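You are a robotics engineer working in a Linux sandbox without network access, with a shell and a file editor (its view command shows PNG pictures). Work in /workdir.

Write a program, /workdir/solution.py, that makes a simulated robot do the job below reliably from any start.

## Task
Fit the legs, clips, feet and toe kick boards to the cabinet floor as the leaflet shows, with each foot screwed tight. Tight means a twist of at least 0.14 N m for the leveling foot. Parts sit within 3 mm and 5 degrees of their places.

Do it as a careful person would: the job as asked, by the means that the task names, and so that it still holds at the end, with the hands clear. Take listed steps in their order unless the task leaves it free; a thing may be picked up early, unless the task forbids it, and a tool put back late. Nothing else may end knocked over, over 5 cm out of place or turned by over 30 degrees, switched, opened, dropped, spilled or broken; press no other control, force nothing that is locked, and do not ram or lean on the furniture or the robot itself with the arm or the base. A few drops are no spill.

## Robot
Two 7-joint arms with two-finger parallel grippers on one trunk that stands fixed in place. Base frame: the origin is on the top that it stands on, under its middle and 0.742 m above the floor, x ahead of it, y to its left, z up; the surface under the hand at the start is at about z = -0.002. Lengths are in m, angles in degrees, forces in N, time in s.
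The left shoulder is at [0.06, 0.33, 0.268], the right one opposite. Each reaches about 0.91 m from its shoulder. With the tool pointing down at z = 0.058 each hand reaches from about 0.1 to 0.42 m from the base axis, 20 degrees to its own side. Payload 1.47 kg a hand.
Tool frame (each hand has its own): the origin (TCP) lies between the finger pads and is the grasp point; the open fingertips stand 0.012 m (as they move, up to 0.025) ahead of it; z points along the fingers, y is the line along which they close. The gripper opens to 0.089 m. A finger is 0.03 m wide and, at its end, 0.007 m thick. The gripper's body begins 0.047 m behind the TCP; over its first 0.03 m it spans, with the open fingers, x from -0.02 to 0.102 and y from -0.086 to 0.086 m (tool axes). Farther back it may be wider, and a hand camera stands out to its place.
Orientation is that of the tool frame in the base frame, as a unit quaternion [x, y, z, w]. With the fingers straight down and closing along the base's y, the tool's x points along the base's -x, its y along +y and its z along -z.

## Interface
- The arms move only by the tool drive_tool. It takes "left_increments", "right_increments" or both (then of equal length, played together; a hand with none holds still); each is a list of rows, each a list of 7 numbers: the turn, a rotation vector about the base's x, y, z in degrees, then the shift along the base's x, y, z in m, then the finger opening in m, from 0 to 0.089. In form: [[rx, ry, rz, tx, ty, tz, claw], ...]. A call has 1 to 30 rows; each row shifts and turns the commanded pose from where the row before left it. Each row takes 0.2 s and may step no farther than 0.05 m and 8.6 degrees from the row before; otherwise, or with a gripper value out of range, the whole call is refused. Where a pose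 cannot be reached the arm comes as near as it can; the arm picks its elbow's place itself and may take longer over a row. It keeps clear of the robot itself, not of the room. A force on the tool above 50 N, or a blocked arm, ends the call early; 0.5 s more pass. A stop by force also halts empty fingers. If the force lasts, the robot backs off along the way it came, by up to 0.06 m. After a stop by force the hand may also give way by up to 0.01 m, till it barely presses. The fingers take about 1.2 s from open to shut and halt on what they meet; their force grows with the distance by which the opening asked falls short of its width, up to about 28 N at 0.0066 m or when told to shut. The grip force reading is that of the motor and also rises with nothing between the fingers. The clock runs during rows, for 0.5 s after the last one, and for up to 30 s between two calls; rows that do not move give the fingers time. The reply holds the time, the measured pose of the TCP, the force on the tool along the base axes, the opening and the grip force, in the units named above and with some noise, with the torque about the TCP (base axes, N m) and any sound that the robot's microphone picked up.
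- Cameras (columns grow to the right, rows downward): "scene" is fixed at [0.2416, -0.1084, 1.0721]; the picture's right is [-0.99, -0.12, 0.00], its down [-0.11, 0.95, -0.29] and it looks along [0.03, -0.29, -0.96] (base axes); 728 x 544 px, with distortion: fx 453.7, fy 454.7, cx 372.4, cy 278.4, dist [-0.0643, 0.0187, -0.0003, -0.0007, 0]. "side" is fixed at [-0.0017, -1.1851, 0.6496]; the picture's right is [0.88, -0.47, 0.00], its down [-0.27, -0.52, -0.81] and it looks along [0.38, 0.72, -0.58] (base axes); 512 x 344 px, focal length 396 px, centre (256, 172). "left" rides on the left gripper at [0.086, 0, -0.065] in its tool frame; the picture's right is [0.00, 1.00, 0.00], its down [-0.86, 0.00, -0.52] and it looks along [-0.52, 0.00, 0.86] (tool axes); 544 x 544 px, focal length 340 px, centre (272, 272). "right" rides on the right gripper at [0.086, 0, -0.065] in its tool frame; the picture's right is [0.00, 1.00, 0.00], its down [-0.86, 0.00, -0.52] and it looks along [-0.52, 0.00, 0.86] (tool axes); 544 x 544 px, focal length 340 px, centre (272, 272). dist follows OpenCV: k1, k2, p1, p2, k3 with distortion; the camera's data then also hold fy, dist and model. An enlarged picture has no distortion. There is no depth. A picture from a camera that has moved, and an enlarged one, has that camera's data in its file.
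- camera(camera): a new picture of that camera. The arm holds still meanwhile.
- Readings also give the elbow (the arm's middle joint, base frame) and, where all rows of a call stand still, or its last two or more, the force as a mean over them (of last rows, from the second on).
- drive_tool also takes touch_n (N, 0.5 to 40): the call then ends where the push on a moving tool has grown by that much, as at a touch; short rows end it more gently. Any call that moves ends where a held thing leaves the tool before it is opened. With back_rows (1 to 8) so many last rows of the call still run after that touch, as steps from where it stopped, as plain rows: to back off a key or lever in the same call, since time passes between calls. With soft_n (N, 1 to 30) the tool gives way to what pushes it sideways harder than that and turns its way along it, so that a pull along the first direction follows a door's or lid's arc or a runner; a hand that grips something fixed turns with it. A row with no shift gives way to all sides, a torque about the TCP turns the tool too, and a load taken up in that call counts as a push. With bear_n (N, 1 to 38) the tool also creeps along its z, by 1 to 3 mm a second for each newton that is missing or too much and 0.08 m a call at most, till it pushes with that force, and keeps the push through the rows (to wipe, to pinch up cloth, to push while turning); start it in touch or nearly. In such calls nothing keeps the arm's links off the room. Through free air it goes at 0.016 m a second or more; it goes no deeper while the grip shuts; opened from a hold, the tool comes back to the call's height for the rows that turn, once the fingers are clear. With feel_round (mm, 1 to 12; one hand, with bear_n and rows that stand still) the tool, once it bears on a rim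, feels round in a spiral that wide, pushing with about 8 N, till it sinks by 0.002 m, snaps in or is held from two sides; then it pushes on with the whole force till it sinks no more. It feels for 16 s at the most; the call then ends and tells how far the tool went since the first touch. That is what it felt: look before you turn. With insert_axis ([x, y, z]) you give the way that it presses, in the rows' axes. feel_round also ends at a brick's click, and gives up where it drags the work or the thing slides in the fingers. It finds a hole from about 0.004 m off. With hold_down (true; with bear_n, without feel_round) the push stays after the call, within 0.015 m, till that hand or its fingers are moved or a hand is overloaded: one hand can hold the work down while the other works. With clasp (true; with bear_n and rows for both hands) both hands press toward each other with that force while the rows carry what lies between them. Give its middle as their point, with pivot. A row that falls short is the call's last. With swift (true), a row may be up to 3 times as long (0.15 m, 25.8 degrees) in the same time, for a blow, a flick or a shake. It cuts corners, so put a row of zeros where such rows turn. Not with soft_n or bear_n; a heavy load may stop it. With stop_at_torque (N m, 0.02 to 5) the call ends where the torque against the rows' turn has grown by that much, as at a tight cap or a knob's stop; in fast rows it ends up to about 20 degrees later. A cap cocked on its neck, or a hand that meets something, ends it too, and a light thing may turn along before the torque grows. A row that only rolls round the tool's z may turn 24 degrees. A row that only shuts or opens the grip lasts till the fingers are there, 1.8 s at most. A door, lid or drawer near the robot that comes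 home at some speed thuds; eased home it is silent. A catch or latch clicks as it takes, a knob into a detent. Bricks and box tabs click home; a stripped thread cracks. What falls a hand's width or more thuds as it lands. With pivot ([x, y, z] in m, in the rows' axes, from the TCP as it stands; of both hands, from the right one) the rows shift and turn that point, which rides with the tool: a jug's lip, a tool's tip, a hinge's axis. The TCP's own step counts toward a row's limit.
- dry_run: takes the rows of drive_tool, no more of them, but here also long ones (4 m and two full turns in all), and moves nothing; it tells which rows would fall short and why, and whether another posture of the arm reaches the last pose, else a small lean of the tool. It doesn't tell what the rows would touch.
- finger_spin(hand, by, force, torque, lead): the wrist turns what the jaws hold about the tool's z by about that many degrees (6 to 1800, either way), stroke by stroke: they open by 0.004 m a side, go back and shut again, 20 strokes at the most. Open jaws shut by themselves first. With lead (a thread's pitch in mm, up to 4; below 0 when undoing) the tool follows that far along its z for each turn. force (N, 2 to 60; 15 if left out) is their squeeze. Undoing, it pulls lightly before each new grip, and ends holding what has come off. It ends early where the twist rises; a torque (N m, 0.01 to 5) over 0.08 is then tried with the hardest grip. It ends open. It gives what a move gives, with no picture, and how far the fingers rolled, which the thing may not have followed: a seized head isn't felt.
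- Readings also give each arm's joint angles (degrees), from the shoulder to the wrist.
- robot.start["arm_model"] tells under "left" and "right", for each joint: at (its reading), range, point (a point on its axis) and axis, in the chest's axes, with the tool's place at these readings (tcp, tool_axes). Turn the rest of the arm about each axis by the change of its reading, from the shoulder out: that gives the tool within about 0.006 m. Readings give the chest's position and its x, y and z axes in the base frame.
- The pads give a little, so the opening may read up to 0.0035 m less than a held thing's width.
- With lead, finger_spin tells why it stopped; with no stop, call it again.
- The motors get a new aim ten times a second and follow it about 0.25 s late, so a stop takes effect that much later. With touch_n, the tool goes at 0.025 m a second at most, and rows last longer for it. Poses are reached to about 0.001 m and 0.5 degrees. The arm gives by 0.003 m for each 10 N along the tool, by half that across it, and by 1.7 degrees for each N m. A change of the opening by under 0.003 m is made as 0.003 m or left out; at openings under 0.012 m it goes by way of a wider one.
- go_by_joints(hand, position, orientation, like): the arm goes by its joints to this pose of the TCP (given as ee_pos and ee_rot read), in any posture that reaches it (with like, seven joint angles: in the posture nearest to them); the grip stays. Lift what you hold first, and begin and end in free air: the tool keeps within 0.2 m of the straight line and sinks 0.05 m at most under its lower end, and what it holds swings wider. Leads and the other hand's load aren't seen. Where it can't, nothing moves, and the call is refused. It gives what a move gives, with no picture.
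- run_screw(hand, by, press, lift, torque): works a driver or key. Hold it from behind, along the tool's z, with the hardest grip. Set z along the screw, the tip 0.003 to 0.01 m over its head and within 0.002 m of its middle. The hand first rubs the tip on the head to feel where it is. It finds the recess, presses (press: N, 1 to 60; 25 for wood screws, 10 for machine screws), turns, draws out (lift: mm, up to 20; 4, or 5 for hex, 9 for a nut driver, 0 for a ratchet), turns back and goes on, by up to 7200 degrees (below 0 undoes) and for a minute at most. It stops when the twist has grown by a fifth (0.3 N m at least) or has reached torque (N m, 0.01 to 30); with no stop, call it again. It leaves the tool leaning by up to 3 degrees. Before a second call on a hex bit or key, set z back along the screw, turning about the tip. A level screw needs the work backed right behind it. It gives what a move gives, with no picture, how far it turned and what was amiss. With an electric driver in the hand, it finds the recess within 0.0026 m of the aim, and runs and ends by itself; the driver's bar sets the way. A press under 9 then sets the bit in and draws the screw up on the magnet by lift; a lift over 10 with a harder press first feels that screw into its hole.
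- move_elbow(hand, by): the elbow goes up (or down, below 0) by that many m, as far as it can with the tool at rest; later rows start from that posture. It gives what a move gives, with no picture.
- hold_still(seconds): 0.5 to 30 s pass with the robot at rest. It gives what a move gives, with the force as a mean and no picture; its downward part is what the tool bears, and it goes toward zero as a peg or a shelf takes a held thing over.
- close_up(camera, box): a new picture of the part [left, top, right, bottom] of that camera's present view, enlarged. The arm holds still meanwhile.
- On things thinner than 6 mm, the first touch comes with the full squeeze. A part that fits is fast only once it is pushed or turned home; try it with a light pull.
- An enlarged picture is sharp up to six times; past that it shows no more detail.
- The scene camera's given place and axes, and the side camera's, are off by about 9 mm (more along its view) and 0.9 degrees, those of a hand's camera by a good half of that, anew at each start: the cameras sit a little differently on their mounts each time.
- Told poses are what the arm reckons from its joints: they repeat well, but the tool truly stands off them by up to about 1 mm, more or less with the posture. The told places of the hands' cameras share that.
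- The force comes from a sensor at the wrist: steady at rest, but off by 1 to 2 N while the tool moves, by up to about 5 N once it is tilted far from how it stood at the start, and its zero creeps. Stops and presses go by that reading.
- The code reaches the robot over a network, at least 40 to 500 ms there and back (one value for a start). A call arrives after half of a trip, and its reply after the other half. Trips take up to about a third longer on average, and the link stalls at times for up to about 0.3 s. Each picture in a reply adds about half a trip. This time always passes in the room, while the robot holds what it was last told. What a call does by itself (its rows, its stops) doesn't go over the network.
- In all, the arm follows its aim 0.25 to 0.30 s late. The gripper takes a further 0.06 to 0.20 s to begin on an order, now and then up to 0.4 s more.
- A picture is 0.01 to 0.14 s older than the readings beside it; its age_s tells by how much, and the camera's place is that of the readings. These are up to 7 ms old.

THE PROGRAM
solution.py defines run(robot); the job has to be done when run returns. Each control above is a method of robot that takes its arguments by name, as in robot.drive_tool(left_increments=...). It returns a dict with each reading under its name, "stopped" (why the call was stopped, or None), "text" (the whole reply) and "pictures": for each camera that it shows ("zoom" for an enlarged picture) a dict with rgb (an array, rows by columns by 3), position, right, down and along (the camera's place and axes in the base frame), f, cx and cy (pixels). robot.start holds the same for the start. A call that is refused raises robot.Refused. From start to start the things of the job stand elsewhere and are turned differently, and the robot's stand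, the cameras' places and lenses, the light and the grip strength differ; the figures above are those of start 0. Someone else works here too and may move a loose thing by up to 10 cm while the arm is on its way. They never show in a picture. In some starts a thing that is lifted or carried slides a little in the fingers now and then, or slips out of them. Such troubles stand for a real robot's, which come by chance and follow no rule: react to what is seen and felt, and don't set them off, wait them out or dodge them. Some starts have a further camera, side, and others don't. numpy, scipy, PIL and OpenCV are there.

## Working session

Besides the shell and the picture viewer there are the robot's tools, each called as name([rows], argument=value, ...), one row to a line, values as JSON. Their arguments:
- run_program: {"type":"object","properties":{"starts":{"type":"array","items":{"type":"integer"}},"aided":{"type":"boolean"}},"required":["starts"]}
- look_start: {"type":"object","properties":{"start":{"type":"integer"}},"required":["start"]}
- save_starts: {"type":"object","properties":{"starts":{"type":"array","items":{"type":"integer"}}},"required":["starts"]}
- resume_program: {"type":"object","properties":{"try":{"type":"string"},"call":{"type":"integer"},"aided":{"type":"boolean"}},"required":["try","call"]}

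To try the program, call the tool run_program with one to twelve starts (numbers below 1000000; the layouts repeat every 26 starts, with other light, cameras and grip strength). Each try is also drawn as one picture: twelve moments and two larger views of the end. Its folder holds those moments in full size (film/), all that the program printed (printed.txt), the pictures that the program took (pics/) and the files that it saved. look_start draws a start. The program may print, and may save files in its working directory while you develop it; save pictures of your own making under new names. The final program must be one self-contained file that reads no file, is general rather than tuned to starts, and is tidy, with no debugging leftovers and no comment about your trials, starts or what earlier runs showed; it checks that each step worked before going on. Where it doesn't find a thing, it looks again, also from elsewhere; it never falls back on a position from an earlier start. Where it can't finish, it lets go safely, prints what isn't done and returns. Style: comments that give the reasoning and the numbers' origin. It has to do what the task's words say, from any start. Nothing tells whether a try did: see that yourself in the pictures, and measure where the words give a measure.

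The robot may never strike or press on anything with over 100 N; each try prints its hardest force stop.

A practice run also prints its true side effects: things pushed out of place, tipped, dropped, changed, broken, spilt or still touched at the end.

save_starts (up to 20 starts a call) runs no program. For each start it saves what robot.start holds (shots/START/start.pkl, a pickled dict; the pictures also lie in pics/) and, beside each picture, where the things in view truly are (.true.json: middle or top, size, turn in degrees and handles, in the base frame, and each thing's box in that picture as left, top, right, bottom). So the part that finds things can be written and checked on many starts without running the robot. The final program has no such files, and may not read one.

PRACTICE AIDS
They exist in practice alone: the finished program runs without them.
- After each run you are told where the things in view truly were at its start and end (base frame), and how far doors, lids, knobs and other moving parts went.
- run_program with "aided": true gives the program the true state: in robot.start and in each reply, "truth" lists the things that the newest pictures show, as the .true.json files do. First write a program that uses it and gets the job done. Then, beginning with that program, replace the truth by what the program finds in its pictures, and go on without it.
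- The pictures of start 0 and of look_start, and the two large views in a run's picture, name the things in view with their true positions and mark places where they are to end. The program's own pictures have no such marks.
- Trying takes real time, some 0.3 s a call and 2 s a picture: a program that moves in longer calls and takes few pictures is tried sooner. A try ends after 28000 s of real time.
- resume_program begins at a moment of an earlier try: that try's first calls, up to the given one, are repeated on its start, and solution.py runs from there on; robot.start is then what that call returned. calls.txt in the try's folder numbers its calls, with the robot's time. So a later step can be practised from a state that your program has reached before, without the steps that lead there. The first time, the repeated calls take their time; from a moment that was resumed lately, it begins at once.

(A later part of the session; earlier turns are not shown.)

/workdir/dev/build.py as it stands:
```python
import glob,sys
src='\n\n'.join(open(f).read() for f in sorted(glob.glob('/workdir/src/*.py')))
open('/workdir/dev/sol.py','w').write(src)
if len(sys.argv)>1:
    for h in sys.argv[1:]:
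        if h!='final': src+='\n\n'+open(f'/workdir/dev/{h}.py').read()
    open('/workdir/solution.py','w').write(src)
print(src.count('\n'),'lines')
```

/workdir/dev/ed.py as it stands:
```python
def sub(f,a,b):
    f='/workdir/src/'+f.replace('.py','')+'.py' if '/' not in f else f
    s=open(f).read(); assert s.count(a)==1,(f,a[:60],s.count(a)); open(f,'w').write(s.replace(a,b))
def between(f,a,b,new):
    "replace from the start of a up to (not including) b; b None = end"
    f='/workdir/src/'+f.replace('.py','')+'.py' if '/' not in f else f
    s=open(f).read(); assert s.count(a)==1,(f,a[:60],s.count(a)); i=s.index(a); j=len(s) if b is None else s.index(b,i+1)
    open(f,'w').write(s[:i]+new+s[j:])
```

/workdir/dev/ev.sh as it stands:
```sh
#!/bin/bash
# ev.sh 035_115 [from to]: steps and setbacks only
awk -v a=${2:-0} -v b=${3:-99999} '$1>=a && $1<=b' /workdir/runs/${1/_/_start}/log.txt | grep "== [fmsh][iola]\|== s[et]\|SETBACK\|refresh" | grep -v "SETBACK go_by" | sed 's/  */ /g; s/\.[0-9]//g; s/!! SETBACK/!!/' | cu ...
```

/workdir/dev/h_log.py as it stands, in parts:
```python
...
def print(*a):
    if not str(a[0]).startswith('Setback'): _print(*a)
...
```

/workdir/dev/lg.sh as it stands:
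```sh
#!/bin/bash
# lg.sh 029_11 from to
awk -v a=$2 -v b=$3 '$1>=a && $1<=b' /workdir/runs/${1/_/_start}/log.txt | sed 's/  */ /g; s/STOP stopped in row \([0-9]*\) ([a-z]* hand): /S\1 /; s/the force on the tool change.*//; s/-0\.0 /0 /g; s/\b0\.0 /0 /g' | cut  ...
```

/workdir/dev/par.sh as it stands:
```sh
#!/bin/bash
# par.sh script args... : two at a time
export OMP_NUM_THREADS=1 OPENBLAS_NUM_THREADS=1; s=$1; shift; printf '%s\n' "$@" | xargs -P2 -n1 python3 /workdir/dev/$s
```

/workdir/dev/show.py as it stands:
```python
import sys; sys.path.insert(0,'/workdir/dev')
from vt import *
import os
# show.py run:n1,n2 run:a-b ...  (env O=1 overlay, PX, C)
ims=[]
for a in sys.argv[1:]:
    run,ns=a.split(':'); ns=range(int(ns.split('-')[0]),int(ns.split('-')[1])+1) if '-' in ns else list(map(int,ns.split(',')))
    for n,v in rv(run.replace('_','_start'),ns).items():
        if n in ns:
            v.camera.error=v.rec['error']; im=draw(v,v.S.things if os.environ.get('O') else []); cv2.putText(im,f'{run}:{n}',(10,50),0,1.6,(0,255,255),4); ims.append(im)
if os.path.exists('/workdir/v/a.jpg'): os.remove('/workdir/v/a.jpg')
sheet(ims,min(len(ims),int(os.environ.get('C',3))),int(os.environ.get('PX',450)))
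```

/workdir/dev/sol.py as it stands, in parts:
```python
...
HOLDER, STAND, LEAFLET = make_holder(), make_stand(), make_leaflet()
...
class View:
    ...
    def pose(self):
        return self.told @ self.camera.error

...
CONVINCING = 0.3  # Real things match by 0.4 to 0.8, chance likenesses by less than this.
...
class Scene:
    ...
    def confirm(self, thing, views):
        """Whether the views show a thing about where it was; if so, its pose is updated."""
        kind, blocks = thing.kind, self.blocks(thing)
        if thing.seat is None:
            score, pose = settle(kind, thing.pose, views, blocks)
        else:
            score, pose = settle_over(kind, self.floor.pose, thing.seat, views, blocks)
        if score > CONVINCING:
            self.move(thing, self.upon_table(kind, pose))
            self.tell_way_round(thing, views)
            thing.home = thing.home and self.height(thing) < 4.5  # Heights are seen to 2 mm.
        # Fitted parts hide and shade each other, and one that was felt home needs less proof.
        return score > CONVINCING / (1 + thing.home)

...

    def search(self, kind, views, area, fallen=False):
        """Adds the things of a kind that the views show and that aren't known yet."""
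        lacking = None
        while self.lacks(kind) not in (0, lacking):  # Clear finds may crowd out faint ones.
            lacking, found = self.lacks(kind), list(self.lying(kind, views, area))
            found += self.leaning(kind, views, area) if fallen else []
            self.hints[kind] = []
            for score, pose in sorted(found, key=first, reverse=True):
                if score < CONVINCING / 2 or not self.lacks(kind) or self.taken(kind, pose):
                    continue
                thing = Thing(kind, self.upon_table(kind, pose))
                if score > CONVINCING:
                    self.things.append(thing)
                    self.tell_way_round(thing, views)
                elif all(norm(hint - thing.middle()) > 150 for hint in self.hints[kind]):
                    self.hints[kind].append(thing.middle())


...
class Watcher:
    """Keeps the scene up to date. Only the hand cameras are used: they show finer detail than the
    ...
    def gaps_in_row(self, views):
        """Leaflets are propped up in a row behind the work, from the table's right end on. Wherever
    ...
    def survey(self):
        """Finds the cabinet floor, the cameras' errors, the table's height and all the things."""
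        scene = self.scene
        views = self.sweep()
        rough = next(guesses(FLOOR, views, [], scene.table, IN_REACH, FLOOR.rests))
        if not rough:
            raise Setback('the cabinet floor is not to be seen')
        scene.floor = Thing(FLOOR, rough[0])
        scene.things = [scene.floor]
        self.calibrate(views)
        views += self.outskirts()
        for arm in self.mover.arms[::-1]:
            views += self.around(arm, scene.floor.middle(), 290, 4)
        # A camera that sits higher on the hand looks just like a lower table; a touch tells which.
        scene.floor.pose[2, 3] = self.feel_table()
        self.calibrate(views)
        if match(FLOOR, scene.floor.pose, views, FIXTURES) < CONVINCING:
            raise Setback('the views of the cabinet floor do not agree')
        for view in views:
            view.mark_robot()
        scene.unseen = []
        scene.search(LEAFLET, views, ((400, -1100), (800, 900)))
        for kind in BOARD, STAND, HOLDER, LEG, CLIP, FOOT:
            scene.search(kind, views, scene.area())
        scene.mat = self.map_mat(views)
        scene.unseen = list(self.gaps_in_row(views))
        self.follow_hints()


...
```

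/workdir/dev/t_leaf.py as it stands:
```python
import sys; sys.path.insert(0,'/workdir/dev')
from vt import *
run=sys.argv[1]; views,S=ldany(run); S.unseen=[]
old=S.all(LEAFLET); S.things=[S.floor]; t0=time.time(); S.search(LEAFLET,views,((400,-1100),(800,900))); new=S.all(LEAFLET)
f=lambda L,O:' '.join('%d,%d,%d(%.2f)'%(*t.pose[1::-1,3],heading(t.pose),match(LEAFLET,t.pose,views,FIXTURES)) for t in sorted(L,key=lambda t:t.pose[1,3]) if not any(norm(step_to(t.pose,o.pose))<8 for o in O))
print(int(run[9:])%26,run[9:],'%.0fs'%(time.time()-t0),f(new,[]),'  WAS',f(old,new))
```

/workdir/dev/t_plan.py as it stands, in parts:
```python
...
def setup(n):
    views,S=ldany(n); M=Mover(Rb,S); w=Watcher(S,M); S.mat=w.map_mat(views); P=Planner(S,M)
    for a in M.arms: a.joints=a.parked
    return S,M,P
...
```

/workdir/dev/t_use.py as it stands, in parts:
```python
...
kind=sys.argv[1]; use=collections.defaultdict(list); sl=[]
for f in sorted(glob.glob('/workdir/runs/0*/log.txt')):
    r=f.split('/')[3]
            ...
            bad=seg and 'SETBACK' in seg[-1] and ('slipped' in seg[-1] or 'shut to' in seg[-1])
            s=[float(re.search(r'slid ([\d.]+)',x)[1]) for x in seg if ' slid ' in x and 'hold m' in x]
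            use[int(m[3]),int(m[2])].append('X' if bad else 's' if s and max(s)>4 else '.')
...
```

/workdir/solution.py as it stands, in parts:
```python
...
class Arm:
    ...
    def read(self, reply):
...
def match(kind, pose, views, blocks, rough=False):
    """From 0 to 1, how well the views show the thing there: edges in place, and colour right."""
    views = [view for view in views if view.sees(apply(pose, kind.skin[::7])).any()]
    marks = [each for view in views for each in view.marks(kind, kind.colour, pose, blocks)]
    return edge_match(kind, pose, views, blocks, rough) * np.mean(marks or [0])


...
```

```bash
cd /workdir && cat > /tmp/e.py <<'EOF'
from ed import *
sub('45_scene',"def search(self, kind, views, area, fallen=False):","def search(self, kind, views, area, fallen=False, least=CONVINCING):")
sub('45_scene',"""                if score > CONVINCING:
                    self.things.append(thing)""","""                if score > least:
                    self.things.append(thing)""")
sub('60_looking',"""        scene.search(LEAFLET, views, ((400, -1100), (800, 900)))""","""        # Print is full of edges, so chance likenesses of a leaflet match by up to 0.4.
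        scene.search(LEAFLET, views, ((400, -1100), (800, 900)), least=0.4)""")
EOF
PYTHONPATH=dev python3 /tmp/e.py; python3 dev/build.py; cat >> dev/t_leaf.py <<'EOF'
from t_plan import *
S2,M,P=setup(run); S2.things=[t for t in S2.things if t.kind is not LEAFLET]+new; print('   gaps',[b.pose[1::-1,3].round().tolist() for b in Watcher(S2,M).gaps_in_row(views)])
EOF
dev/par.sh t_leaf.py 044_start267 046_start281; dev/lg.sh 046_280 256 272 | cut -c1-170 | grep -v " go "; grep "clip \[" runs/046_start280/log.txt; grep table runs/046_start280/log.txt
```

```text
2287 lines
21 281 20s -629,544,-92(0.69) -168,565,87(0.69) 291,586,-92(0.69) 732,626,65(0.35)   WAS -84,568,87(0.47)
7 267 22s -340,613,-84(0.65) 122,560,96(0.72) 487,762,6(0.29) 893,531,70(0.35)   WAS 579,506,-83(0.71)
256 r d1(0 0 0 0.0) [278.3 34.1 59.4|179.5 t0.4] F 0.2 -0.7 -0.6 T-0.01 w56.0 
257 r d6(0 0 0 142.9) [277.6 33.8 202.2|179.5 t0.4] F 0.4 -0.5 -0.7 T-0.02 w56.0 
258 confirm cabinet floor True m0.78 step -0.3 -0.1 0 0 0 0.1 
258 confirm clip True m0.49 step -0.1 0.4 -0.1 0 0 0 
258 !! SETBACK no clip can be found and reached
270 confirm cabinet floor True m0.77 step 0 0.1 0 0 0 0 
270 confirm board True m0.60 step 0.6 0.5 0 0 0 0 
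270 confirm leg True m0.39 step 0.2 -0.2 -0.1 0 0 0.3 
270 confirm leg True m0.53 step -0.2 0.1 0.4 0 0 0 
270 confirm leg True m0.38 step -0.4 -0.7 0.1 0 0 -0.1 
270 confirm leg True m0.54 step -0.4 0 -0.8 0 0 0.1 
270 confirm clip False m0.00 step 0 0 0 0 0 0 
270 refresh 4 views; gone new
  99  159.3    clip [96.2 -78.0 -5.8|170.6 t0.0]
  99  159.3    clip [154.7 -457.6 -5.8|141.5 t0.0]
  99  159.3    clip [240.7 -422.8 -5.8|-73.9 t0.0]
  99  159.3    clip [75.5 380.3 14.3|177.9 t90.0]
  99  159.3 table -5.77 1.20 5.14 3.86 0.25 0.18 -0.26; -0.80 -0.57 -2.86 0.31 -0.02 -0.21;Traceback (most recent call last):
  File "/workdir/dev/t_leaf.py", line 8, in <module>
    S2,M,P=setup(run); S2.things=[t for t in S2.things if t.kind is not LEAFLET]+new; print('   gaps',[b.pose[1::-1,3].round().tolist() for b in Watcher(S2,M).gaps_in_row(views)])
           ~~~~~^^^^^
  File "/workdir/dev/t_plan.py", line 6, in setup
    views,S=ldany(n); M=Mover(Rb,S); w=Watcher(S,M); S.mat=w.map_mat(views); P=Planner(S,M)
            ~~~~~^^^
  File "/workdir/dev/vt.py", line 64, in ldany
    V=list(rv(n,range(125)).values()); i=next(i for i,v in enumerate(V) if len(v.S.things)>1); views,S=V[:i],V[i].S
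           ~~^^^^^^^^^^^^^^
  File "/workdir/dev/vt.py", line 48, in rv
    V=pickle.load(open(glob.glob(f'/workdir/runs/{run}/views.pkl')[0],'rb')); cams={}; out={}
                       ~~~~~~~~~~~~~~~~~~~~~~~~~~~~~~~~~~~~~~~~~~~^^^
IndexError: list index out of range
Traceback (most recent call last):
  File "/workdir/dev/t_leaf.py", line 8, in <module>
    S2,M,P=setup(run); S2.things=[t for t in S2.things if t.kind is not LEAFLET]+new; print('   gaps',[b.pose[1::-1,3].round().tolist() for b in Watcher(S2,M).gaps_in_row(views)])
           ~~~~~^^^^^
  File "/workdir/dev/t_plan.py", line 6, in setup
    views,S=ldany(n); M=Mover(Rb,S); w=Watcher(S,M); S.mat=w.map_mat(views); P=Planner(S,M)
            ~~~~~^^^
  File "/workdir/dev/vt.py", line 64, in ldany
    V=list(rv(n,range(125)).values()); i=next(i for i,v in enumerate(V) if len(v.S.things)>1); views,S=V[:i],V[i].S
           ~~^^^^^^^^^^^^^^
  File "/workdir/dev/vt.py", line 48, in rv
    V=pickle.load(open(glob.glob(f'/workdir/runs/{run}/views.pkl')[0],'rb')); cams={}; out={}
                       ~~~~~~~~~~~~~~~~~~~~~~~~~~~~~~~~~~~~~~~~~~~^^^
IndexError: list index out of range
```

```bash
cd /workdir && python3 dev/build.py h_log
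```

```text
2368 lines
```

run_program(starts=[281,289,290,291,292,293,294,295,296,297])

```text
start 281: the program ran to its end; ended at 1636 s after 814 calls; force stops 0; side effects: none; picture: runs/047_start281/film.png
truly, at the start (base frame, m): cabinet floor middle [0.277, -0.322, 0.019], turned -7.0 degrees; cabinet leg middle [0.042, -0.224, 0.042], turned 176.0 degrees; toe kick clip middle [0.097, -0.796, 0.006], turned -23.0 degrees; cabinet leg middle [0.277, -0.089, 0.042], turned -31.0 degrees; toe kick clip middle [0.189, -0.776, 0.006], turned -14.0 degrees; cabinet leg middle [0.097, -0.082, 0.042], turned -97.0 degrees; toe kick clip middle [0.305, -0.798, 0.006], turned 27.0 degrees; cabinet leg middle [0.346, -0.072, 0.042], turned 34.0 degrees; toe kick clip middle [0.386, -0.758, 0.006], turned -4.0 degrees; toe kick board middle [0.236, 0.059, 0.044], turned 32.0 degrees; toe kick board middle [0.296, -0.527, 0.049], turned -6.0 degrees; leveling foot middle [0.046, -0.497, 0.017], turned -153.0 degrees; leveling foot middle [0.212, -0.617, 0.014], turned -119.0 degrees; leveling foot middle [0.099, -0.577, 0.017], turned -53.0 degrees; leveling foot middle [0.385, -0.622, 0.014], turned -7.0 degrees; leaflet middle [0.564, -0.169, 0.132], turned 88.0 degrees
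truly, at the end (base frame, m): cabinet floor middle [0.313, -0.342, 0.019], turned -7.0 degrees; cabinet leg middle [0.396, -0.405, 0.063], turned -7.0 degrees; toe kick clip middle [0.231, -0.269, 0.046], turned 171.0 degrees; cabinet leg middle [0.408, -0.301, 0.063], turned -9.0 degrees; toe kick clip middle [0.395, -0.415, 0.045], turned -8.0 degrees; cabinet leg middle [0.217, -0.383, 0.063], turned 173.0 degrees; toe kick clip middle [0.41, -0.291, 0.045], turned 171.0 degrees; cabinet leg middle [0.23, -0.279, 0.063], turned -9.0 degrees; toe kick clip middle [0.216, -0.393, 0.045], turned -7.0 degrees; toe kick board middle [0.325, -0.248, 0.062], turned 173.0 degrees; toe kick board middle [0.302, -0.435, 0.062], turned -7.0 degrees; leveling foot middle [0.396, -0.405, 0.102], turned -91.0 degrees; leveling foot middle [0.23, -0.279, 0.102], turned 77.0 degrees; leveling foot middle [0.217, -0.383, 0.102], turned -65.0 degrees; leveling foot middle [0.408, -0.301, 0.102], turned -103.0 degrees; foot holder middle [0.293, -0.659, 0.012], turned -92.0 degrees
All parts are fitted.

start 289: the program ran to its end; ended at 1304 s after 626 calls; force stops 0; side effects: none; picture: runs/047_start289/film.png
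truly, at the start (base frame, m): cabinet floor middle [0.359, -0.209, 0.016], turned -91.0 degrees; cabinet leg middle [0.18, -0.141, 0.039], turned -175.0 degrees; toe kick clip middle [0.192, -0.62, 0.003], turned 81.0 degrees; cabinet leg middle [0.093, -0.131, 0.039], turned -32.0 degrees; toe kick clip middle [0.171, -0.301, 0.003], turned 94.0 degrees; cabinet leg middle [0.314, 0.187, 0.039], turned 39.0 degrees; toe kick clip middle [0.301, -0.672, 0.003], turned 111.0 degrees; cabinet leg middle [0.086, 0.098, 0.039], turned 170.0 degrees; toe kick clip middle [0.275, -0.596, 0.003], turned -99.0 degrees; toe kick board middle [0.314, 0.017, 0.046], turned -165.0 degrees; toe kick board middle [0.359, -0.404, 0.046], turned -2.0 degrees; leveling foot middle [0.076, -0.458, 0.014], turned -165.0 degrees; leveling foot middle [0.47, -0.598, 0.014], turned -12.0 degrees; leveling foot middle [0.189, -0.479, 0.014], turned 92.0 degrees; leveling foot middle [0.473, -0.496, 0.019], turned -83.0 degrees; leaflet middle [0.589, 0.001, 0.129], turned 93.0 degrees
truly, at the end (base frame, m): cabinet floor middle [0.332, -0.242, 0.016], turned -91.0 degrees; cabinet leg middle [0.278, -0.33, 0.06], turned -92.0 degrees; toe kick clip middle [0.271, -0.15, 0.042], turned -92.0 degrees; cabinet leg middle [0.282, -0.151, 0.06], turned -2.0 degrees; toe kick clip middle [0.268, -0.33, 0.042], turned -92.0 degrees; cabinet leg middle [0.382, -0.333, 0.06], turned 89.0 degrees; toe kick clip middle [0.396, -0.153, 0.043], turned 89.0 degrees; cabinet leg middle [0.386, -0.153, 0.06], turned 179.0 degrees; toe kick clip middle [0.392, -0.333, 0.042], turned 89.0 degrees; toe kick board middle [0.426, -0.243, 0.059], turned 89.0 degrees; toe kick board middle [0.238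, -0.24, 0.059], turned -91.0 degrees; leveling foot middle [0.382, -0.333, 0.099], turned -156.0 degrees; leveling foot middle [0.282, -0.151, 0.099], turned -20.0 degrees; leveling foot middle [0.278, -0.33, 0.099], turned 101.0 degrees; leveling foot middle [0.386, -0.153, 0.099], turned 92.0 degrees
All parts are fitted.

start 290: the program ran to its end; ended at 1704 s after 891 calls; force stops 0; side effects: none; picture: runs/047_start290/film.png
truly, at the start (base frame, m): cabinet floor middle [0.311, -0.362, 0.011], turned -93.0 degrees; cabinet leg middle [0.397, -0.117, 0.034], turned 71.0 degrees; toe kick clip middle [0.148, -0.754, -0.001], turned 5.0 degrees; cabinet leg middle [0.265, -0.087, 0.034], turned -167.0 degrees; toe kick clip middle [0.318, -0.787, -0.001], turned 88.0 degrees; cabinet leg middle [0.384, -0.054, 0.034], turned -4.0 degrees; toe kick clip middle [0.232, -0.784, -0.001], turned -58.0 degrees; cabinet leg middle [0.438, -0.204, 0.034], turned 159.0 degrees; toe kick clip middle [0.389, -0.849, -0.001], turned -3.0 degrees; toe kick board middle [0.164, -0.058, 0.037], turned 72.0 degrees; toe kick board middle [0.312, -0.547, 0.042], turned -15.0 degrees; leveling foot middle [0.036, -0.434, 0.009], turned 124.0 degrees; leveling foot middle [0.081, -0.603, 0.009], turned 93.0 degrees; leveling foot middle [0.323, -0.69, 0.007], turned 29.0 degrees; leveling foot middle [0.068, -0.747, 0.009], turned -57.0 degrees; leaflet middle [0.578, -0.186, 0.125], turned 87.0 degrees
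truly, at the end (base frame, m): cabinet floor middle [0.326, -0.363, 0.011], turned -93.0 degrees; cabinet leg middle [0.374, -0.455, 0.055], turned 85.0 degrees; toe kick clip middle [0.393, -0.276, 0.038], turned 86.0 degrees; cabinet leg middle [0.383, -0.276, 0.055], turned -94.0 degrees; toe kick clip middle [0.268, -0.27, 0.038], turned -93.0 degrees; cabinet leg middle [0.278, -0.27, 0.055], turned -3.0 degrees; toe kick clip middle [0.384, -0.456, 0.038], turned 85.0 degrees; cabinet leg middle [0.269, -0.45, 0.055], turned 177.0 degrees; toe kick clip middle [0.259, -0.45, 0.038], turned -93.0 degrees; toe kick board middle [0.164, -0.058, 0.037], turned 72.0 degrees; toe kick board middle [0.312, -0.547, 0.042], turned -15.0 degrees; leveling foot middle [0.383, -0.275, 0.095], turned 146.0 degrees; leveling foot middle [0.374, -0.455, 0.095], turned 173.0 degrees; leveling foot middle [0.291, -0.356, 0.027], turned -6.0 degrees; leveling foot middle [0.269, -0.45, 0.095], turned 115.0 degrees
Not fitted: foot (1 of them), board (2 of them).

start 291: the program ran to its end; ended at 1144 s after 565 calls; force stops 0; side effects: none; picture: runs/047_start291/film.png
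truly, at the start (base frame, m): cabinet floor middle [0.348, -0.359, 0.018], turned -85.0 degrees; cabinet leg middle [0.415, -0.079, 0.041], turned -79.0 degrees; toe kick clip middle [0.194, -0.788, 0.006], turned -110.0 degrees; cabinet leg middle [0.216, 0.037, 0.041], turned 48.0 degrees; toe kick clip middle [0.086, -0.717, 0.006], turned -174.0 degrees; cabinet leg middle [0.139, -0.219, 0.041], turned 20.0 degrees; toe kick clip middle [0.13, -0.498, 0.006], turned -178.0 degrees; cabinet leg middle [0.359, -0.042, 0.041], turned 42.0 degrees; toe kick clip middle [0.448, -0.788, 0.006], turned 26.0 degrees; toe kick board middle [0.194, -0.066, 0.044], turned 1.0 degrees; toe kick board middle [0.34, -0.55, 0.049], turned 11.0 degrees; leveling foot middle [0.277, -0.742, 0.016], turned 106.0 degrees; leveling foot middle [0.343, -0.737, 0.016], turned -84.0 degrees; leveling foot middle [0.397, -0.66, 0.021], turned -89.0 degrees; leveling foot middle [0.469, -0.658, 0.021], turned -89.0 degrees; board stand middle [0.333, -0.144, 0.007], turned 2.0 degrees
truly, at the end (base frame, m): cabinet floor middle [0.35, -0.36, 0.018], turned -84.0 degrees; cabinet leg middle [0.29, -0.276, 0.062], turned -84.0 degrees; toe kick clip middle [0.297, -0.456, 0.045], turned -84.0 degrees; cabinet leg middle [0.41, -0.444, 0.062], turned 96.0 degrees; toe kick clip middle [0.403, -0.264, 0.045], turned 95.0 degrees; cabinet leg middle [0.393, -0.265, 0.062], turned -174.0 degrees; toe kick clip middle [0.421, -0.443, 0.045], turned 96.0 degrees; cabinet leg middle [0.307, -0.455, 0.062], turned 96.0 degrees; toe kick clip middle [0.279, -0.277, 0.045], turned -85.0 degrees; toe kick board middle [0.444, -0.35, 0.062], turned 96.0 degrees; toe kick board middle [0.257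, -0.369, 0.062], turned -85.0 degrees; leveling foot middle [0.307, -0.455, 0.101], turned -117.0 degrees; leveling foot middle [0.41, -0.444, 0.101], turned -111.0 degrees; leveling foot middle [0.393, -0.265, 0.101], turned 18.0 degrees; leveling foot middle [0.29, -0.276, 0.101], turned 106.0 degrees
All parts are fitted.

start 292: the program ran to its end; ended at 1367 s after 686 calls; force stops 0; side effects: none; picture: runs/047_start292/film.png
truly, at the start (base frame, m): cabinet floor middle [0.373, -0.313, 0.019], turned -85.0 degrees; cabinet leg middle [0.145, -0.06, 0.042], turned -62.0 degrees; toe kick clip middle [0.221, -0.796, 0.007], turned -30.0 degrees; cabinet leg middle [0.279, 0.089, 0.042], turned -28.0 degrees; toe kick clip middle [0.316, -0.742, 0.007], turned 140.0 degrees; cabinet leg middle [0.087, -0.238, 0.042], turned -145.0 degrees; toe kick clip middle [0.133, -0.522, 0.007], turned -101.0 degrees; cabinet leg middle [0.096, -0.132, 0.042], turned 118.0 degrees; toe kick clip middle [0.435, -0.787, 0.007], turned 68.0 degrees; toe kick board middle [0.339, -0.15, 0.05], turned -173.0 degrees; toe kick board middle [0.38, -0.555, 0.05], turned -3.0 degrees; leveling foot middle [0.147, -0.447, 0.017], turned -112.0 degrees; leveling foot middle [0.456, -0.709, 0.017], turned 97.0 degrees; leveling foot middle [0.16, -0.717, 0.017], turned 25.0 degrees; leveling foot middle [0.491, -0.627, 0.022], turned -85.0 degrees; board stand middle [0.338, -0.142, 0.008], turned 7.0 degrees
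truly, at the end (base frame, m): cabinet floor middle [0.374, -0.314, 0.019], turned -86.0 degrees; cabinet leg middle [0.328, -0.408, 0.063], turned 4.0 degrees; toe kick clip middle [0.318, -0.409, 0.046], turned -86.0 degrees; cabinet leg middle [0.433, -0.4, 0.063], turned 4.0 degrees; toe kick clip middle [0.43, -0.22, 0.046], turned 94.0 degrees; cabinet leg middle [0.315, -0.229, 0.063], turned 93.0 degrees; toe kick clip middle [0.443, -0.4, 0.046], turned 94.0 degrees; cabinet leg middle [0.419, -0.221, 0.063], turned -176.0 degrees; toe kick clip middle [0.305, -0.229, 0.046], turned -87.0 degrees; toe kick board middle [0.279, -0.321, 0.063], turned -86.0 degrees; toe kick board middle [0.469, -0.308, 0.063], turned 94.0 degrees; leveling foot middle [0.433, -0.4, 0.102], turned -173.0 degrees; leveling foot middle [0.315, -0.229, 0.102], turned 166.0 degrees; leveling foot middle [0.328, -0.408, 0.102], turned -155.0 degrees; leveling foot middle [0.419, -0.221, 0.102], turned 61.0 degrees
All parts are fitted.

start 293: the program ran to its end; ended at 1402 s after 702 calls; force stops 0; side effects: none; picture: runs/047_start293/film.png
truly, at the start (base frame, m): cabinet floor middle [0.335, -0.095, 0.013], turned -86.0 degrees; cabinet leg middle [0.16, -0.141, 0.036], turned -57.0 degrees; toe kick clip middle [0.341, -0.548, 0.001], turned -170.0 degrees; cabinet leg middle [0.336, 0.173, 0.036], turned 120.0 degrees; toe kick clip middle [0.214, -0.534, 0.001], turned -49.0 degrees; cabinet leg middle [0.339, 0.247, 0.036], turned 132.0 degrees; toe kick clip middle [0.408, -0.53, 0.001], turned 101.0 degrees; cabinet leg middle [0.151, 0.139, 0.036], turned -25.0 degrees; toe kick clip middle [0.481, -0.458, 0.001], turned -2.0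 degrees; toe kick board middle [0.314, 0.1, 0.044], turned -176.0 degrees; toe kick board middle [0.301, -0.28, 0.044], turned 12.0 degrees; leveling foot middle [0.095, -0.52, 0.011], turned -91.0 degrees; leveling foot middle [0.416, -0.456, 0.011], turned 4.0 degrees; leveling foot middle [0.167, -0.412, 0.009], turned -34.0 degrees; leveling foot middle [0.421, -0.391, 0.016], turned -84.0 degrees; leaflet middle [0.559, 0.123, 0.127], turned 97.0 degrees
truly, at the end (base frame, m): cabinet floor middle [0.337, -0.094, 0.013], turned -86.0 degrees; cabinet leg middle [0.395, -0.181, 0.057], turned 4.0 degrees; toe kick clip middle [0.269, -0.009, 0.04], turned -87.0 degrees; cabinet leg middle [0.291, -0.188, 0.057], turned -87.0 degrees; toe kick clip middle [0.406, -0.18, 0.04], turned 94.0 degrees; cabinet leg middle [0.384, -0.001, 0.057], turned -176.0 degrees; toe kick clip middle [0.394, -0.001, 0.04], turned 94.0 degrees; cabinet leg middle [0.279, -0.008, 0.057], turned -87.0 degrees; toe kick clip middle [0.281, -0.188, 0.04], turned -87.0 degrees; toe kick board middle [0.432, -0.088, 0.057], turned 94.0 degrees; toe kick board middle [0.243, -0.1, 0.057], turned -86.0 degrees; leveling foot middle [0.395, -0.181, 0.097], turned -135.0 degrees; leveling foot middle [0.384, -0.001, 0.097], turned 92.0 degrees; leveling foot middle [0.279, -0.008, 0.097], turned 164.0 degrees; leveling foot middle [0.291, -0.188, 0.097], turned 107.0 degrees; short brown tile middle [0.14, 0.533, -0.001], turned -86.0 degrees
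All parts are fitted.

start 294: the program ran to its end; ended at 1298 s after 579 calls; force stops 0; side effects: none; picture: runs/047_start294/film.png
truly, at the start (base frame, m): cabinet floor middle [0.336, -0.209, 0.013], turned -77.0 degrees; cabinet leg middle [0.102, -0.195, 0.036], turned -139.0 degrees; toe kick clip middle [0.117, -0.588, 0.0], turned 6.0 degrees; cabinet leg middle [0.085, -0.007, 0.036], turned -82.0 degrees; toe kick clip middle [0.357, -0.6, 0.0], turned 0.0 degrees; cabinet leg middle [0.325, 0.111, 0.036], turned 130.0 degrees; toe kick clip middle [0.213, -0.682, 0.0], turned -40.0 degrees; cabinet leg middle [0.148, 0.103, 0.036], turned -162.0 degrees; toe kick clip middle [0.434, -0.631, 0.0], turned -139.0 degrees; toe kick board middle [0.295, -0.03, 0.043], turned -178.0 degrees; toe kick board middle [0.357, -0.417, 0.043], turned 14.0 degrees; leveling foot middle [0.127, -0.426, 0.011], turned -169.0 degrees; leveling foot middle [0.168, -0.284, 0.011], turned -91.0 degrees; leveling foot middle [0.29, -0.594, 0.011], turned -161.0 degrees; leveling foot middle [0.479, -0.481, 0.016], turned -84.0 degrees; leaflet middle [0.566, 0.032, 0.126], turned 96.0 degrees
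truly, at the end (base frame, m): cabinet floor middle [0.337, -0.208, 0.013], turned -77.0 degrees; toe kick clip middle [0.378, -0.107, 0.039], turned 103.0 degrees; toe kick clip middle [0.297, -0.31, 0.039], turned -78.0 degrees; cabinet leg middle [0.408, -0.284, 0.057], turned -168.0 degrees; toe kick clip middle [0.418, -0.282, 0.039], turned 102.0 degrees; cabinet leg middle [0.307, -0.307, 0.057], turned -78.0 degrees; toe kick clip middle [0.257, -0.134, 0.039], turned -79.0 degrees; toe kick board middle [0.246, -0.229, 0.056], turned -77.0 degrees; toe kick board middle [0.429, -0.187, 0.056], turned 103.0 degrees; leveling foot middle [0.307, -0.307, 0.096], turned -102.0 degrees; leveling foot middle [0.408, -0.284, 0.096], turned 169.0 degrees; leveling foot middle [0.368, -0.109, 0.096], turned 118.0 degrees; leveling foot middle [0.267, -0.132, 0.096], turned -167.0 degrees
All parts are fitted.

start 295: the program ran to its end; ended at 1414 s after 744 calls; force stops 0; side effects: kick foot3 on the floor; picture: runs/047_start295/film.png
truly, at the start (base frame, m): cabinet floor middle [0.327, 0.033, 0.016], turned -89.0 degrees; cabinet leg middle [0.093, -0.027, 0.039], turned -45.0 degrees; toe kick clip middle [0.115, -0.218, 0.004], turned -63.0 degrees; cabinet leg middle [0.202, 0.351, 0.039], turned 89.0 degrees; toe kick clip middle [0.365, -0.418, 0.004], turned 90.0 degrees; cabinet leg middle [0.322, 0.476, 0.039], turned -90.0 degrees; toe kick clip middle [0.323, -0.324, 0.004], turned 97.0 degrees; cabinet leg middle [0.133, 0.185, 0.039], turned -6.0 degrees; toe kick clip middle [0.202, -0.398, 0.004], turned 119.0 degrees; toe kick board middle [0.342, 0.257, 0.047], turned 178.0 degrees; toe kick board middle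 [0.329, -0.164, 0.047], turned 3.0 degrees; leveling foot middle [0.127, -0.103, 0.014], turned 0.0 degrees; leveling foot middle [0.448, -0.419, 0.014], turned -50.0 degrees; leveling foot middle [0.382, -0.26, 0.019], turned -89.0 degrees; leveling foot middle [0.447, -0.196, 0.019], turned -176.0 degrees; leaflet middle [0.59, 0.243, 0.129], turned 91.0 degrees
truly, at the end (base frame, m): cabinet floor middle [0.328, 0.032, 0.016], turned -88.0 degrees; cabinet leg middle [0.382, -0.056, 0.06], turned -90.0 degrees; toe kick clip middle [0.263, 0.121, 0.043], turned 92.0 degrees; cabinet leg middle [0.273, 0.121, 0.06], turned -178.0 degrees; toe kick clip middle [0.268, -0.059, 0.043], turned -90.0 degrees; cabinet leg middle [0.278, -0.059, 0.06], turned -90.0 degrees; toe kick clip middle [0.388, 0.124, 0.043], turned 90.0 degrees; cabinet leg middle [0.378, 0.124, 0.06], turned -90.0 degrees; toe kick clip middle [0.393, -0.056, 0.043], turned 90.0 degrees; toe kick board middle [0.342, 0.257, 0.047], turned 178.0 degrees; toe kick board middle [0.329, -0.164, 0.047], turned 3.0 degrees; leveling foot middle [0.378, 0.124, 0.1], turned 88.0 degrees; leveling foot middle [0.382, -0.056, 0.1], turned 35.0 degrees; leveling foot middle [0.278, -0.059, 0.1], turned -174.0 degrees; leveling foot middle [0.797, -0.75, -0.728], turned -55.0 degrees; short brown tile middle [0.217, 0.696, 0.002], turned -92.0 degrees
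Not fitted: foot (1 of them), board (2 of them).

start 296: the program ran to its end; ended at 1163 s after 599 calls; force stops 0; side effects: none; picture: runs/047_start296/film.png
truly, at the start (base frame, m): cabinet floor middle [0.286, -0.208, 0.016], turned 86.0 degrees; cabinet leg middle [0.116, -0.167, 0.039], turned 54.0 degrees; toe kick clip middle [0.159, -0.547, 0.004], turned -89.0 degrees; cabinet leg middle [0.386, 0.096, 0.039], turned 121.0 degrees; toe kick clip middle [0.097, -0.438, 0.004], turned 37.0 degrees; cabinet leg middle [0.449, 0.05, 0.039], turned 26.0 degrees; toe kick clip middle [0.318, -0.664, 0.004], turned -38.0 degrees; cabinet leg middle [0.275, 0.167, 0.039], turned 28.0 degrees; toe kick clip middle [0.355, -0.583, 0.004], turned 93.0 degrees; toe kick board middle [0.215, 0.003, 0.047], turned 175.0 degrees; toe kick board middle [0.309, -0.408, 0.047], turned -11.0 degrees; leveling foot middle [-0.001, -0.528, 0.014], turned 89.0 degrees; leveling foot middle [0.248, -0.595, 0.014], turned 8.0 degrees; leveling foot middle [0.186, -0.672, 0.014], turned 147.0 degrees; leveling foot middle [0.398, -0.498, 0.019], turned -93.0 degrees; leaflet middle [0.586, -0.024, 0.129], turned 85.0 degrees
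truly, at the end (base frame, m): cabinet floor middle [0.286, -0.208, 0.016], turned 86.0 degrees; cabinet leg middle [0.227, -0.294, 0.06], turned -6.0 degrees; toe kick clip middle [0.23, -0.113, 0.043], turned -96.0 degrees; cabinet leg middle [0.344, -0.122, 0.06], turned 86.0 degrees; toe kick clip middle [0.217, -0.293, 0.043], turned -96.0 degrees; cabinet leg middle [0.24, -0.115, 0.06], turned -6.0 degrees; toe kick clip middle [0.342, -0.302, 0.043], turned 86.0 degrees; cabinet leg middle [0.332, -0.301, 0.06], turned 86.0 degrees; toe kick clip middle [0.355, -0.122, 0.043], turned 86.0 degrees; toe kick board middle [0.192, -0.202, 0.06], turned -94.0 degrees; toe kick board middle [0.38, -0.214, 0.06], turned 86.0 degrees; leveling foot middle [0.344, -0.122, 0.099], turned -96.0 degrees; leveling foot middle [0.227, -0.294, 0.099], turned -7.0 degrees; leveling foot middle [0.332, -0.301, 0.099], turned -42.0 degrees; leveling foot middle [0.24, -0.115, 0.099], turned -91.0 degrees
All parts are fitted.

start 297: the program ran to its end; ended at 1307 s after 633 calls; force stops 0; side effects: none; picture: runs/047_start297/film.png
truly, at the start (base frame, m): cabinet floor middle [0.313, -0.028, 0.014], turned -81.0 degrees; cabinet leg middle [0.073, 0.059, 0.037], turned -161.0 degrees; toe kick clip middle [0.147, -0.419, 0.001], turned -46.0 degrees; cabinet leg middle [0.192, 0.234, 0.037], turned 36.0 degrees; toe kick clip middle [0.131, -0.498, 0.001], turned -83.0 degrees; cabinet leg middle [0.288, 0.409, 0.037], turned -116.0 degrees; toe kick clip middle [0.41, -0.476, 0.001], turned -64.0 degrees; cabinet leg middle [0.326, 0.25, 0.037], turned 170.0 degrees; toe kick clip middle [0.454, -0.391, 0.001], turned -8.0 degrees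; toe kick board middle [0.295, 0.148, 0.044], turned -179.0 degrees; toe kick board middle [0.353, -0.219, 0.044], turned 5.0 degrees; leveling foot middle [0.312, -0.435, 0.012], turned 9.0 degrees; leveling foot middle [0.153, -0.183, 0.012], turned 3.0 degrees; leveling foot middle [0.289, -0.508, 0.012], turned 120.0 degrees; leveling foot middle [0.373, -0.362, 0.009], turned -67.0 degrees; board stand middle [0.353, -0.226, 0.003], turned 5.0 degrees
truly, at the end (base frame, m): cabinet floor middle [0.314, -0.027, 0.014], turned -81.0 degrees; cabinet leg middle [0.277, -0.124, 0.058], turned -172.0 degrees; toe kick clip middle [0.238, 0.052, 0.04], turned -82.0 degrees; cabinet leg middle [0.248, 0.053, 0.058], turned -82.0 degrees; toe kick clip middle [0.39, -0.107, 0.04], turned 97.0 degrees; cabinet leg middle [0.351, 0.07, 0.058], turned -83.0 degrees; toe kick clip middle [0.267, -0.126, 0.04], turned -82.0 degrees; cabinet leg middle [0.379, -0.108, 0.058], turned -83.0 degrees; toe kick clip middle [0.361, 0.071, 0.04], turned 97.0 degrees; toe kick board middle [0.407, -0.013, 0.057], turned 99.0 degrees; toe kick board middle [0.222, -0.042, 0.057], turned -81.0 degrees; leveling foot middle [0.351, 0.07, 0.097], turned 114.0 degrees; leveling foot middle [0.379, -0.108, 0.097], turned 82.0 degrees; leveling foot middle [0.277, -0.124, 0.097], turned -70.0 degrees; leveling foot middle [0.248, 0.053, 0.097], turned 23.0 degrees; short brown tile middle [0.159, 0.617, -0.001], turned -88.0 degrees
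All parts are fitted.
```

```bash
cd /workdir && for n in 281 289 291 292 293 294 296 297; do echo "# $n"; dev/ev.sh 047_$n | grep -A1 '!!' | grep -v '^--' | cut -c1-130; done; for n in 290 295; do echo "## $n"; dev/ev.sh 047_$n | grep -v "set_in" | sed -n '/foot\|!!/,$p' | cut -c1-140 | head -36; done
```

```text
# 281
145 !! a leg slipped out of the fingers
158 refresh 4 views; gone new leg[371 -88 14|-26 t90]
481 !! a foot is not where it was
494 refresh 4 views; gone new
# 289
125 !! a cabinet floor is not where it was
125 == set_down right [340 151 -3|0 t0]
# 291
# 292
403 !! a foot is not where it was
416 refresh 4 views; gone foot[456 -707 -0|11 t0] new foot[399 -698 34|180 t0]
516 !! the hand has no room at the foot
517 == set_down right [372 -753 21|0 t90]
523 !! the right arm has no clear way
524 == set_down right [372 -753 21|0 t90]
# 293
110 !! a leg slipped out of the fingers
123 refresh 4 views; gone new leg[318 198 9|108 t90]
220 !! a leg is not where it was
233 refresh 4 views; gone leg[200 174 9|84 t90] new leg[161 133 9|-168 t90]
# 294
# 296
# 297
510 !! a foot is not where it was
522 refresh 4 views; gone new
## 290
265 == fit_part right foot[81 -603 -7|11 t0] g0 [-90 -52 86|0 t0]
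284 == finish right foot[373 -455 87|87 t0] g0 [-90 -52 86|0 t0]
331 == fit_part right foot[67 -747 -7|11 t0] g0 [-90 52 86|0 t0]
350 == finish right foot[269 -450 87|87 t0] g0 [-90 52 86|0 t0]
395 == fit_part right foot[36 -434 -7|11 t0] g4 [90 -52 86|0 t0]
415 == finish right foot[382 -276 90|87 t0] g0 [90 -52 86|0 t0]
477 == fit_part right foot[324 -675 -3|-92 t51] g0 [90 52 86|0 t0]
486 !! a foot slipped out of the fingers
499 refresh 4 views; gone new
556 refresh 21 views; gone new
569 refresh 4 views; gone new
583 refresh 4 views; gone new
583 !! no foot can be found and reached
595 refresh 4 views; gone new
654 refresh 21 views; gone new
670 refresh 4 views; gone new
687 refresh 4 views; gone new
687 !! no foot can be found and reached
700 refresh 4 views; gone new
757 refresh 21 views; gone new
773 refresh 4 views; gone new
790 refresh 4 views; gone new
790 !! no foot can be found and reached
803 refresh 4 views; gone new
860 refresh 21 views; gone new
874 refresh 4 views; gone new
888 refresh 4 views; gone new
888 !! no foot can be found and reached
## 295
106 !! a leg slipped out of the fingers
119 refresh 4 views; gone new leg[310 474 11|-154 t90]
122 == fit_part left leg[133 184 -3|83 t0] g1 [90 -52 21|0 t0]
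144 == fit_part left leg[202 351 -3|-1 t0] g1 [90 52 21|0 t0]
156 !! the left arm has no clear way
169 refresh 4 views; gone new
169 == fit_part left leg[202 351 -3|-1 t0] g2 [90 52 21|0 t0]
188 == fit_part left leg[93 -27 -3|45 t0] g0 [-90 -52 21|0 t0]
212 == move_aside left leg[311 475 11|-131 t90] g11 [249 362 11|45 t90]
224 == set_down left [249 362 11|45 t90]
230 == fit_part left leg[249 362 11|45 t90] g8 [-90 52 21|0 t0]
251 == fit_part right clip[193 -403 -3|29 t0] g4 [-90 -52 39|-90 t0]
277 == fit_part right clip[354 -417 -3|-0 t0] g0 [-90 52 39|90 t0]
298 == move_aside right clip[124 -213 -3|-152 t0] g72 [112 95 -3|45 t0]
310 !! a clip slipped out of the fingers
323 refresh 4 views; gone new clip[222 114 14|91 t0]
323 == move_aside left clip[222 114 14|91 t0] g69 [110 102 -3|90 t0]
339 == set_down left [110 102 -3|90 t0]
345 == fit_part left clip[110 102 -3|90 t0] g0 [90 52 39|90 t0]
368 == move_aside right clip[313 -324 -3|6 t0] g66 [309 -387 -3|0 t0]
383 == set_down right [309 -387 -3|0 t0]
389 == fit_part right clip[309 -387 -3|0 t0] g0 [90 -52 39|-90 t0]
412 == fit_part left foot[127 -103 -3|11 t0] g0 [90 -52 86|0 t0]
438 == finish left foot[377 123 92|91 t0] g0 [90 -52 86|0 t0]
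483 == fit_part right foot[448 -418 -3|11 t0] g0 [-90 -52 86|0 t0]
505 == finish right foot[382 -57 95|91 t0] g0 [-90 -52 86|0 t0]
550 == fit_part right foot[381 -260 1|0 t0] g0 [-90 52 86|0 t0]
568 == finish left foot[277 -59 94|91 t0] g0 [-90 52 86|0 t0]
617 == move_aside right foot[448 -214 18|91 t90] g31 [422 -389 18|135 t90]
632 == set_down right [422 -389 18|135 t90]
635 !! a foot slipped out of the fingers
649 refresh 4 views; gone new foot[568 -378 76|150 t27]
649 == slide right foot[568 -378 76|150 t27] g-1 [539 -371 76|150 t27]
661 == move_aside right foot[548 -371 76|150 t27] g92 [442 -389 18|135 t90]
670 !! the fingers shut to 0 mm on a foot
684 refresh 4 views; gone new
```

```bash
cd /workdir && dev/lg.sh 047_295 617 636 | cut -c1-170; O=1 PX=420 C=4 python3 dev/show.py 047_295:620-640
```

```text
617 confirm cabinet floor True m0.77 step 0.3 -0.4 0 0 0 0 
617 confirm foot True m0.62 step 0.3 -0.2 -12.1 0 0 0 
617 == move_aside right foot[448.5 -214.5 18.7|91.8 t90.0] g31 [422.4 -389.5 18.7|135.0 t90.0]
618 l go [455.1 448.3 322.2|15.1 t1.7] F 0.3 -0.2 -0.2 T0.02 w59.7 
619 l go [28.4 702.2 361.1|94.9 t0.2] F 0.1 -0.2 -0.3 T0.02 w59.7 
621 r go [386.6 -568.9 262.7|-87.6 t9.0] F 0.1 -0.1 -0.1 T0.00 w59.7 
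622 r go [447.0 -196.3 168.3|-86.0 t14.9] F 0.1 0.1 -0.1 T0.00 w59.7 
624 confirm foot True m0.46 step 0.2 -0.7 0 0 0 0.2 
625 r d19(0.3 0.2 0.3 -94.2) to5 [447.2 -195.0 73.1|-86.0 t15.4] F 0.1 0 -0.2 T0.00 w59.7 
626 confirm foot True m0.47 step 0 0.7 0 0 0 0.4 
627 r d11(0.7 -0.1 -0.2 -45.3) to5 [447.1 -195.5 27.7|-85.0 t14.9] F -0.1 0 -0.1 T-0.01 w59.7 
628 r d1(0 0 0 0.0) [447.2 -195.4 28.0|-85.0 t14.9] F 0 0.1 0.1 T-0.01 w43.2 
629 r d8(0 0 0 140.0) [447.1 -195.6 167.9|-85.0 t14.9] F 0.1 0.1 -0.5 T-0.01 w43.2 
630 r go [408.5 -376.4 176.0|-45.0 t15.0] F 0.3 0.2 -0.5 T0.01 w43.2 
632 hold m0.61 slid 3.9 step 1.7 -0.3 2.5 -2.8 
632 == set_down right [422.4 -389.5 18.7|135.0 t90.0]
633 r go [407.3 -375.0 178.5|-45.2 t12.2] F 0.1 -0.1 -0.5 T-0.01 w43.2 
635 r d28(0.2 -0.1 0.1 -140.0) to4 [407.1 -374.5 139.3|-44.9 t12.3] F 0.1 0.1 0 T0.00 w12.7 S8 the held thing left the tool; heard: thud, th
635 !! SETBACK a foot slipped out of the fingers
636 r d1(0 0 0 0.0) [407.2 -374.4 139.5|-44.9 t12.3] F 0 0.2 -0.1 T0.00 w28.4 heard: thud, thud
```

View /workdir/v/a.jpg

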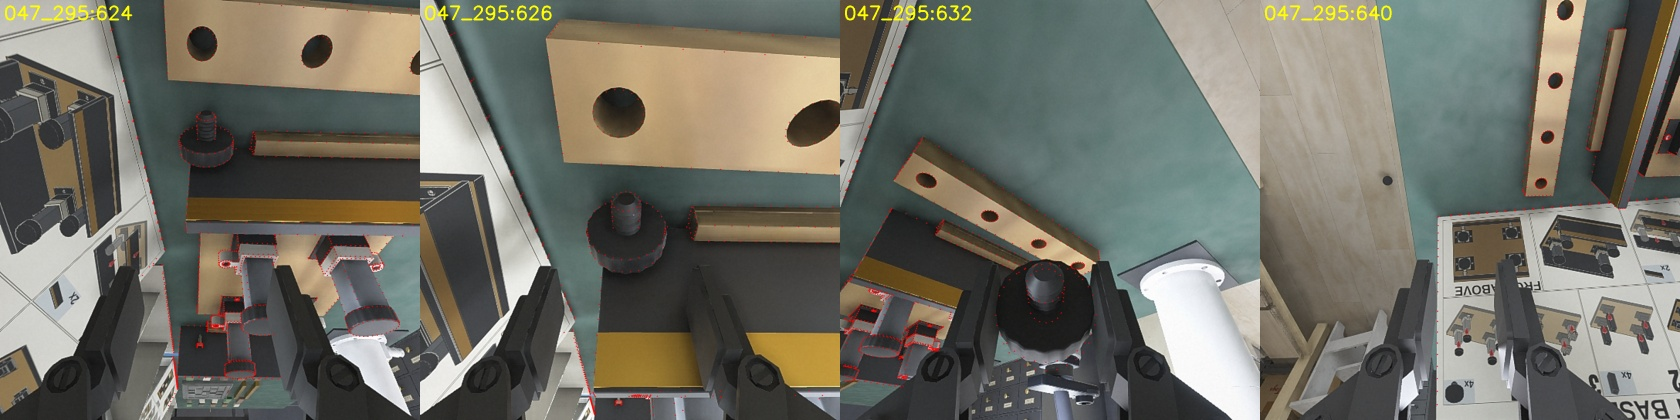

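```bash
cd /workdir && cat > dev/t_slip.py <<'EOF'
import glob,re,collections,sys
C=collections.defaultdict(lambda:[0,0,0]); per=collections.Counter(); L=[]
for f in sorted(glob.glob('/workdir/runs/0*/log.txt')):
    if 'h_drop' in open(f.replace('log.txt','solution.py')).read() or '_DROP' in open(f.replace('log.txt','solution.py')).read() or f<'/workdir/runs/025': continue
    txt=open(f).read(); n=0
    if 'FORCED' in txt or 'DROP' in txt: continue
    for blk in re.split(r'\n(?= *\d+ +[\d.]+ == (?:fit_part|move_aside|finish|slide|hand_over))',txt)[1:]:
        m=re.match(r' *(\d+) +([\d.]+) == (\w+) \w+ ([a-z ]+)\[.*?\|\S+ t([\d.]+)\] g(-?\d+)',blk)
        if not m or m[3] not in('fit_part','move_aside'): continue
        blk=blk.split('refresh')[0]
        if 'hold m' not in blk and 'slipped out' not in blk: continue
        k=m[4],int(round(float(m[5])/45))*45,m[3]; s='slipped out' in blk; sl=[float(x) for x in re.findall(r'slid ([\d.]+)',blk)]
        C[k][0]+=1; C[k][1]+=s; C[k][2]+=max(sl+[0])>3; n+=s
        if m[4]=='foot' and (k[1]==90 or (m[3]=='move_aside' and k[1]==0)): L.append('%s:%s t%d g%s %s%s'%(f[14:17]+f[23:-8],m[1],k[1],m[6],sl,' SLIP'*s))
    per[n]+=1
for k in sorted(C): print(k,C[k])
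print(per); print('; '.join(L))
EOF
python3 dev/t_slip.py; head -12 dev/h_drop.py
```

```text
('board', 0, 'fit_part') [174, 9, 24]
('board', 45, 'move_aside') [1, 0, 1]
('board', 90, 'move_aside') [1, 0, 0]
('clip', 0, 'fit_part') [359, 7, 22]
('clip', 0, 'move_aside') [49, 8, 3]
('foot', 0, 'fit_part') [297, 4, 17]
('foot', 0, 'move_aside') [5, 0, 5]
('foot', 45, 'fit_part') [43, 3, 2]
('foot', 45, 'move_aside') [21, 0, 3]
('foot', 90, 'fit_part') [4, 0, 0]
('foot', 90, 'move_aside') [14, 2, 3]
('leg', 0, 'fit_part') [369, 15, 14]
('leg', 0, 'move_aside') [4, 0, 0]
('leg', 90, 'fit_part') [11, 0, 2]
('leg', 90, 'move_aside') [14, 1, 2]
Counter({0: 68, 1: 19, 2: 7, 3: 4, 4: 1})
02920:565 t0 g39 [4.0, 1.1]; 02920:586 t90 g6 [0.1]; 038221:469 t90 g23 [1.1]; 038228:479 t90 g37 [2.2]; 041217:611 t90 g37 [2.3]; 043231:414 t90 g4 [0.1, 0.0]; 043231:497 t90 g5 [0.1]; 044229:639 t0 g40 [4.0]; 044229:678 t90 g6 [2.5]; 044262:606 t90 g10 [3.9]; 045269:610 t90 g37 [2.3]; 045273:449 t90 g23 [] SLIP; 046280:490 t90 g86 [2.0]; 046280:584 t0 g88 [4.5]; 046280:615 t90 g9 [1.8, 0.1]; 046283:403 t90 g4 [1.7, 0.1]; 046283:478 t90 g16 [5.1, 0.2]; 046285:549 t0 g88 [5.1, 0.1]; 046285:576 t90 g4 [0.1, 0.0]; 046288:506 t90 g46 [1.7]; 047292:500 t0 g91 [3.4]; 047292:548 t90 g16 [0.0]; 047295:617 t90 g31 [3.9] SLIP
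# ---- dev hook: forced drops
_DR=dict(rng=None,n=0,due=False)
_pk=Fitter.pick
def _pick(s,arm,thing,grip):
    if _DR['rng'] is None: _DR['rng']=np.random.default_rng(int(s.mover.robot.start['pictures']['right']['rgb'].sum())+_SEED)
    last=thing.kind is BOARD and not _DR.get('b') and (len(s.scene.loose(BOARD))==1 or _DR['rng'].random()<.5)
    _DR['due']=(last and _BOARD) or (thing.kind is not BOARD and _DR['n']<_MAXD and _DR['rng'].random()<_PD)
    if last: _DR['b']=1
    _pk(s,arm,thing,grip)
Fitter.pick=_pick
_sw=Mover.swing_through
def _swing(s,arm,stops):
```

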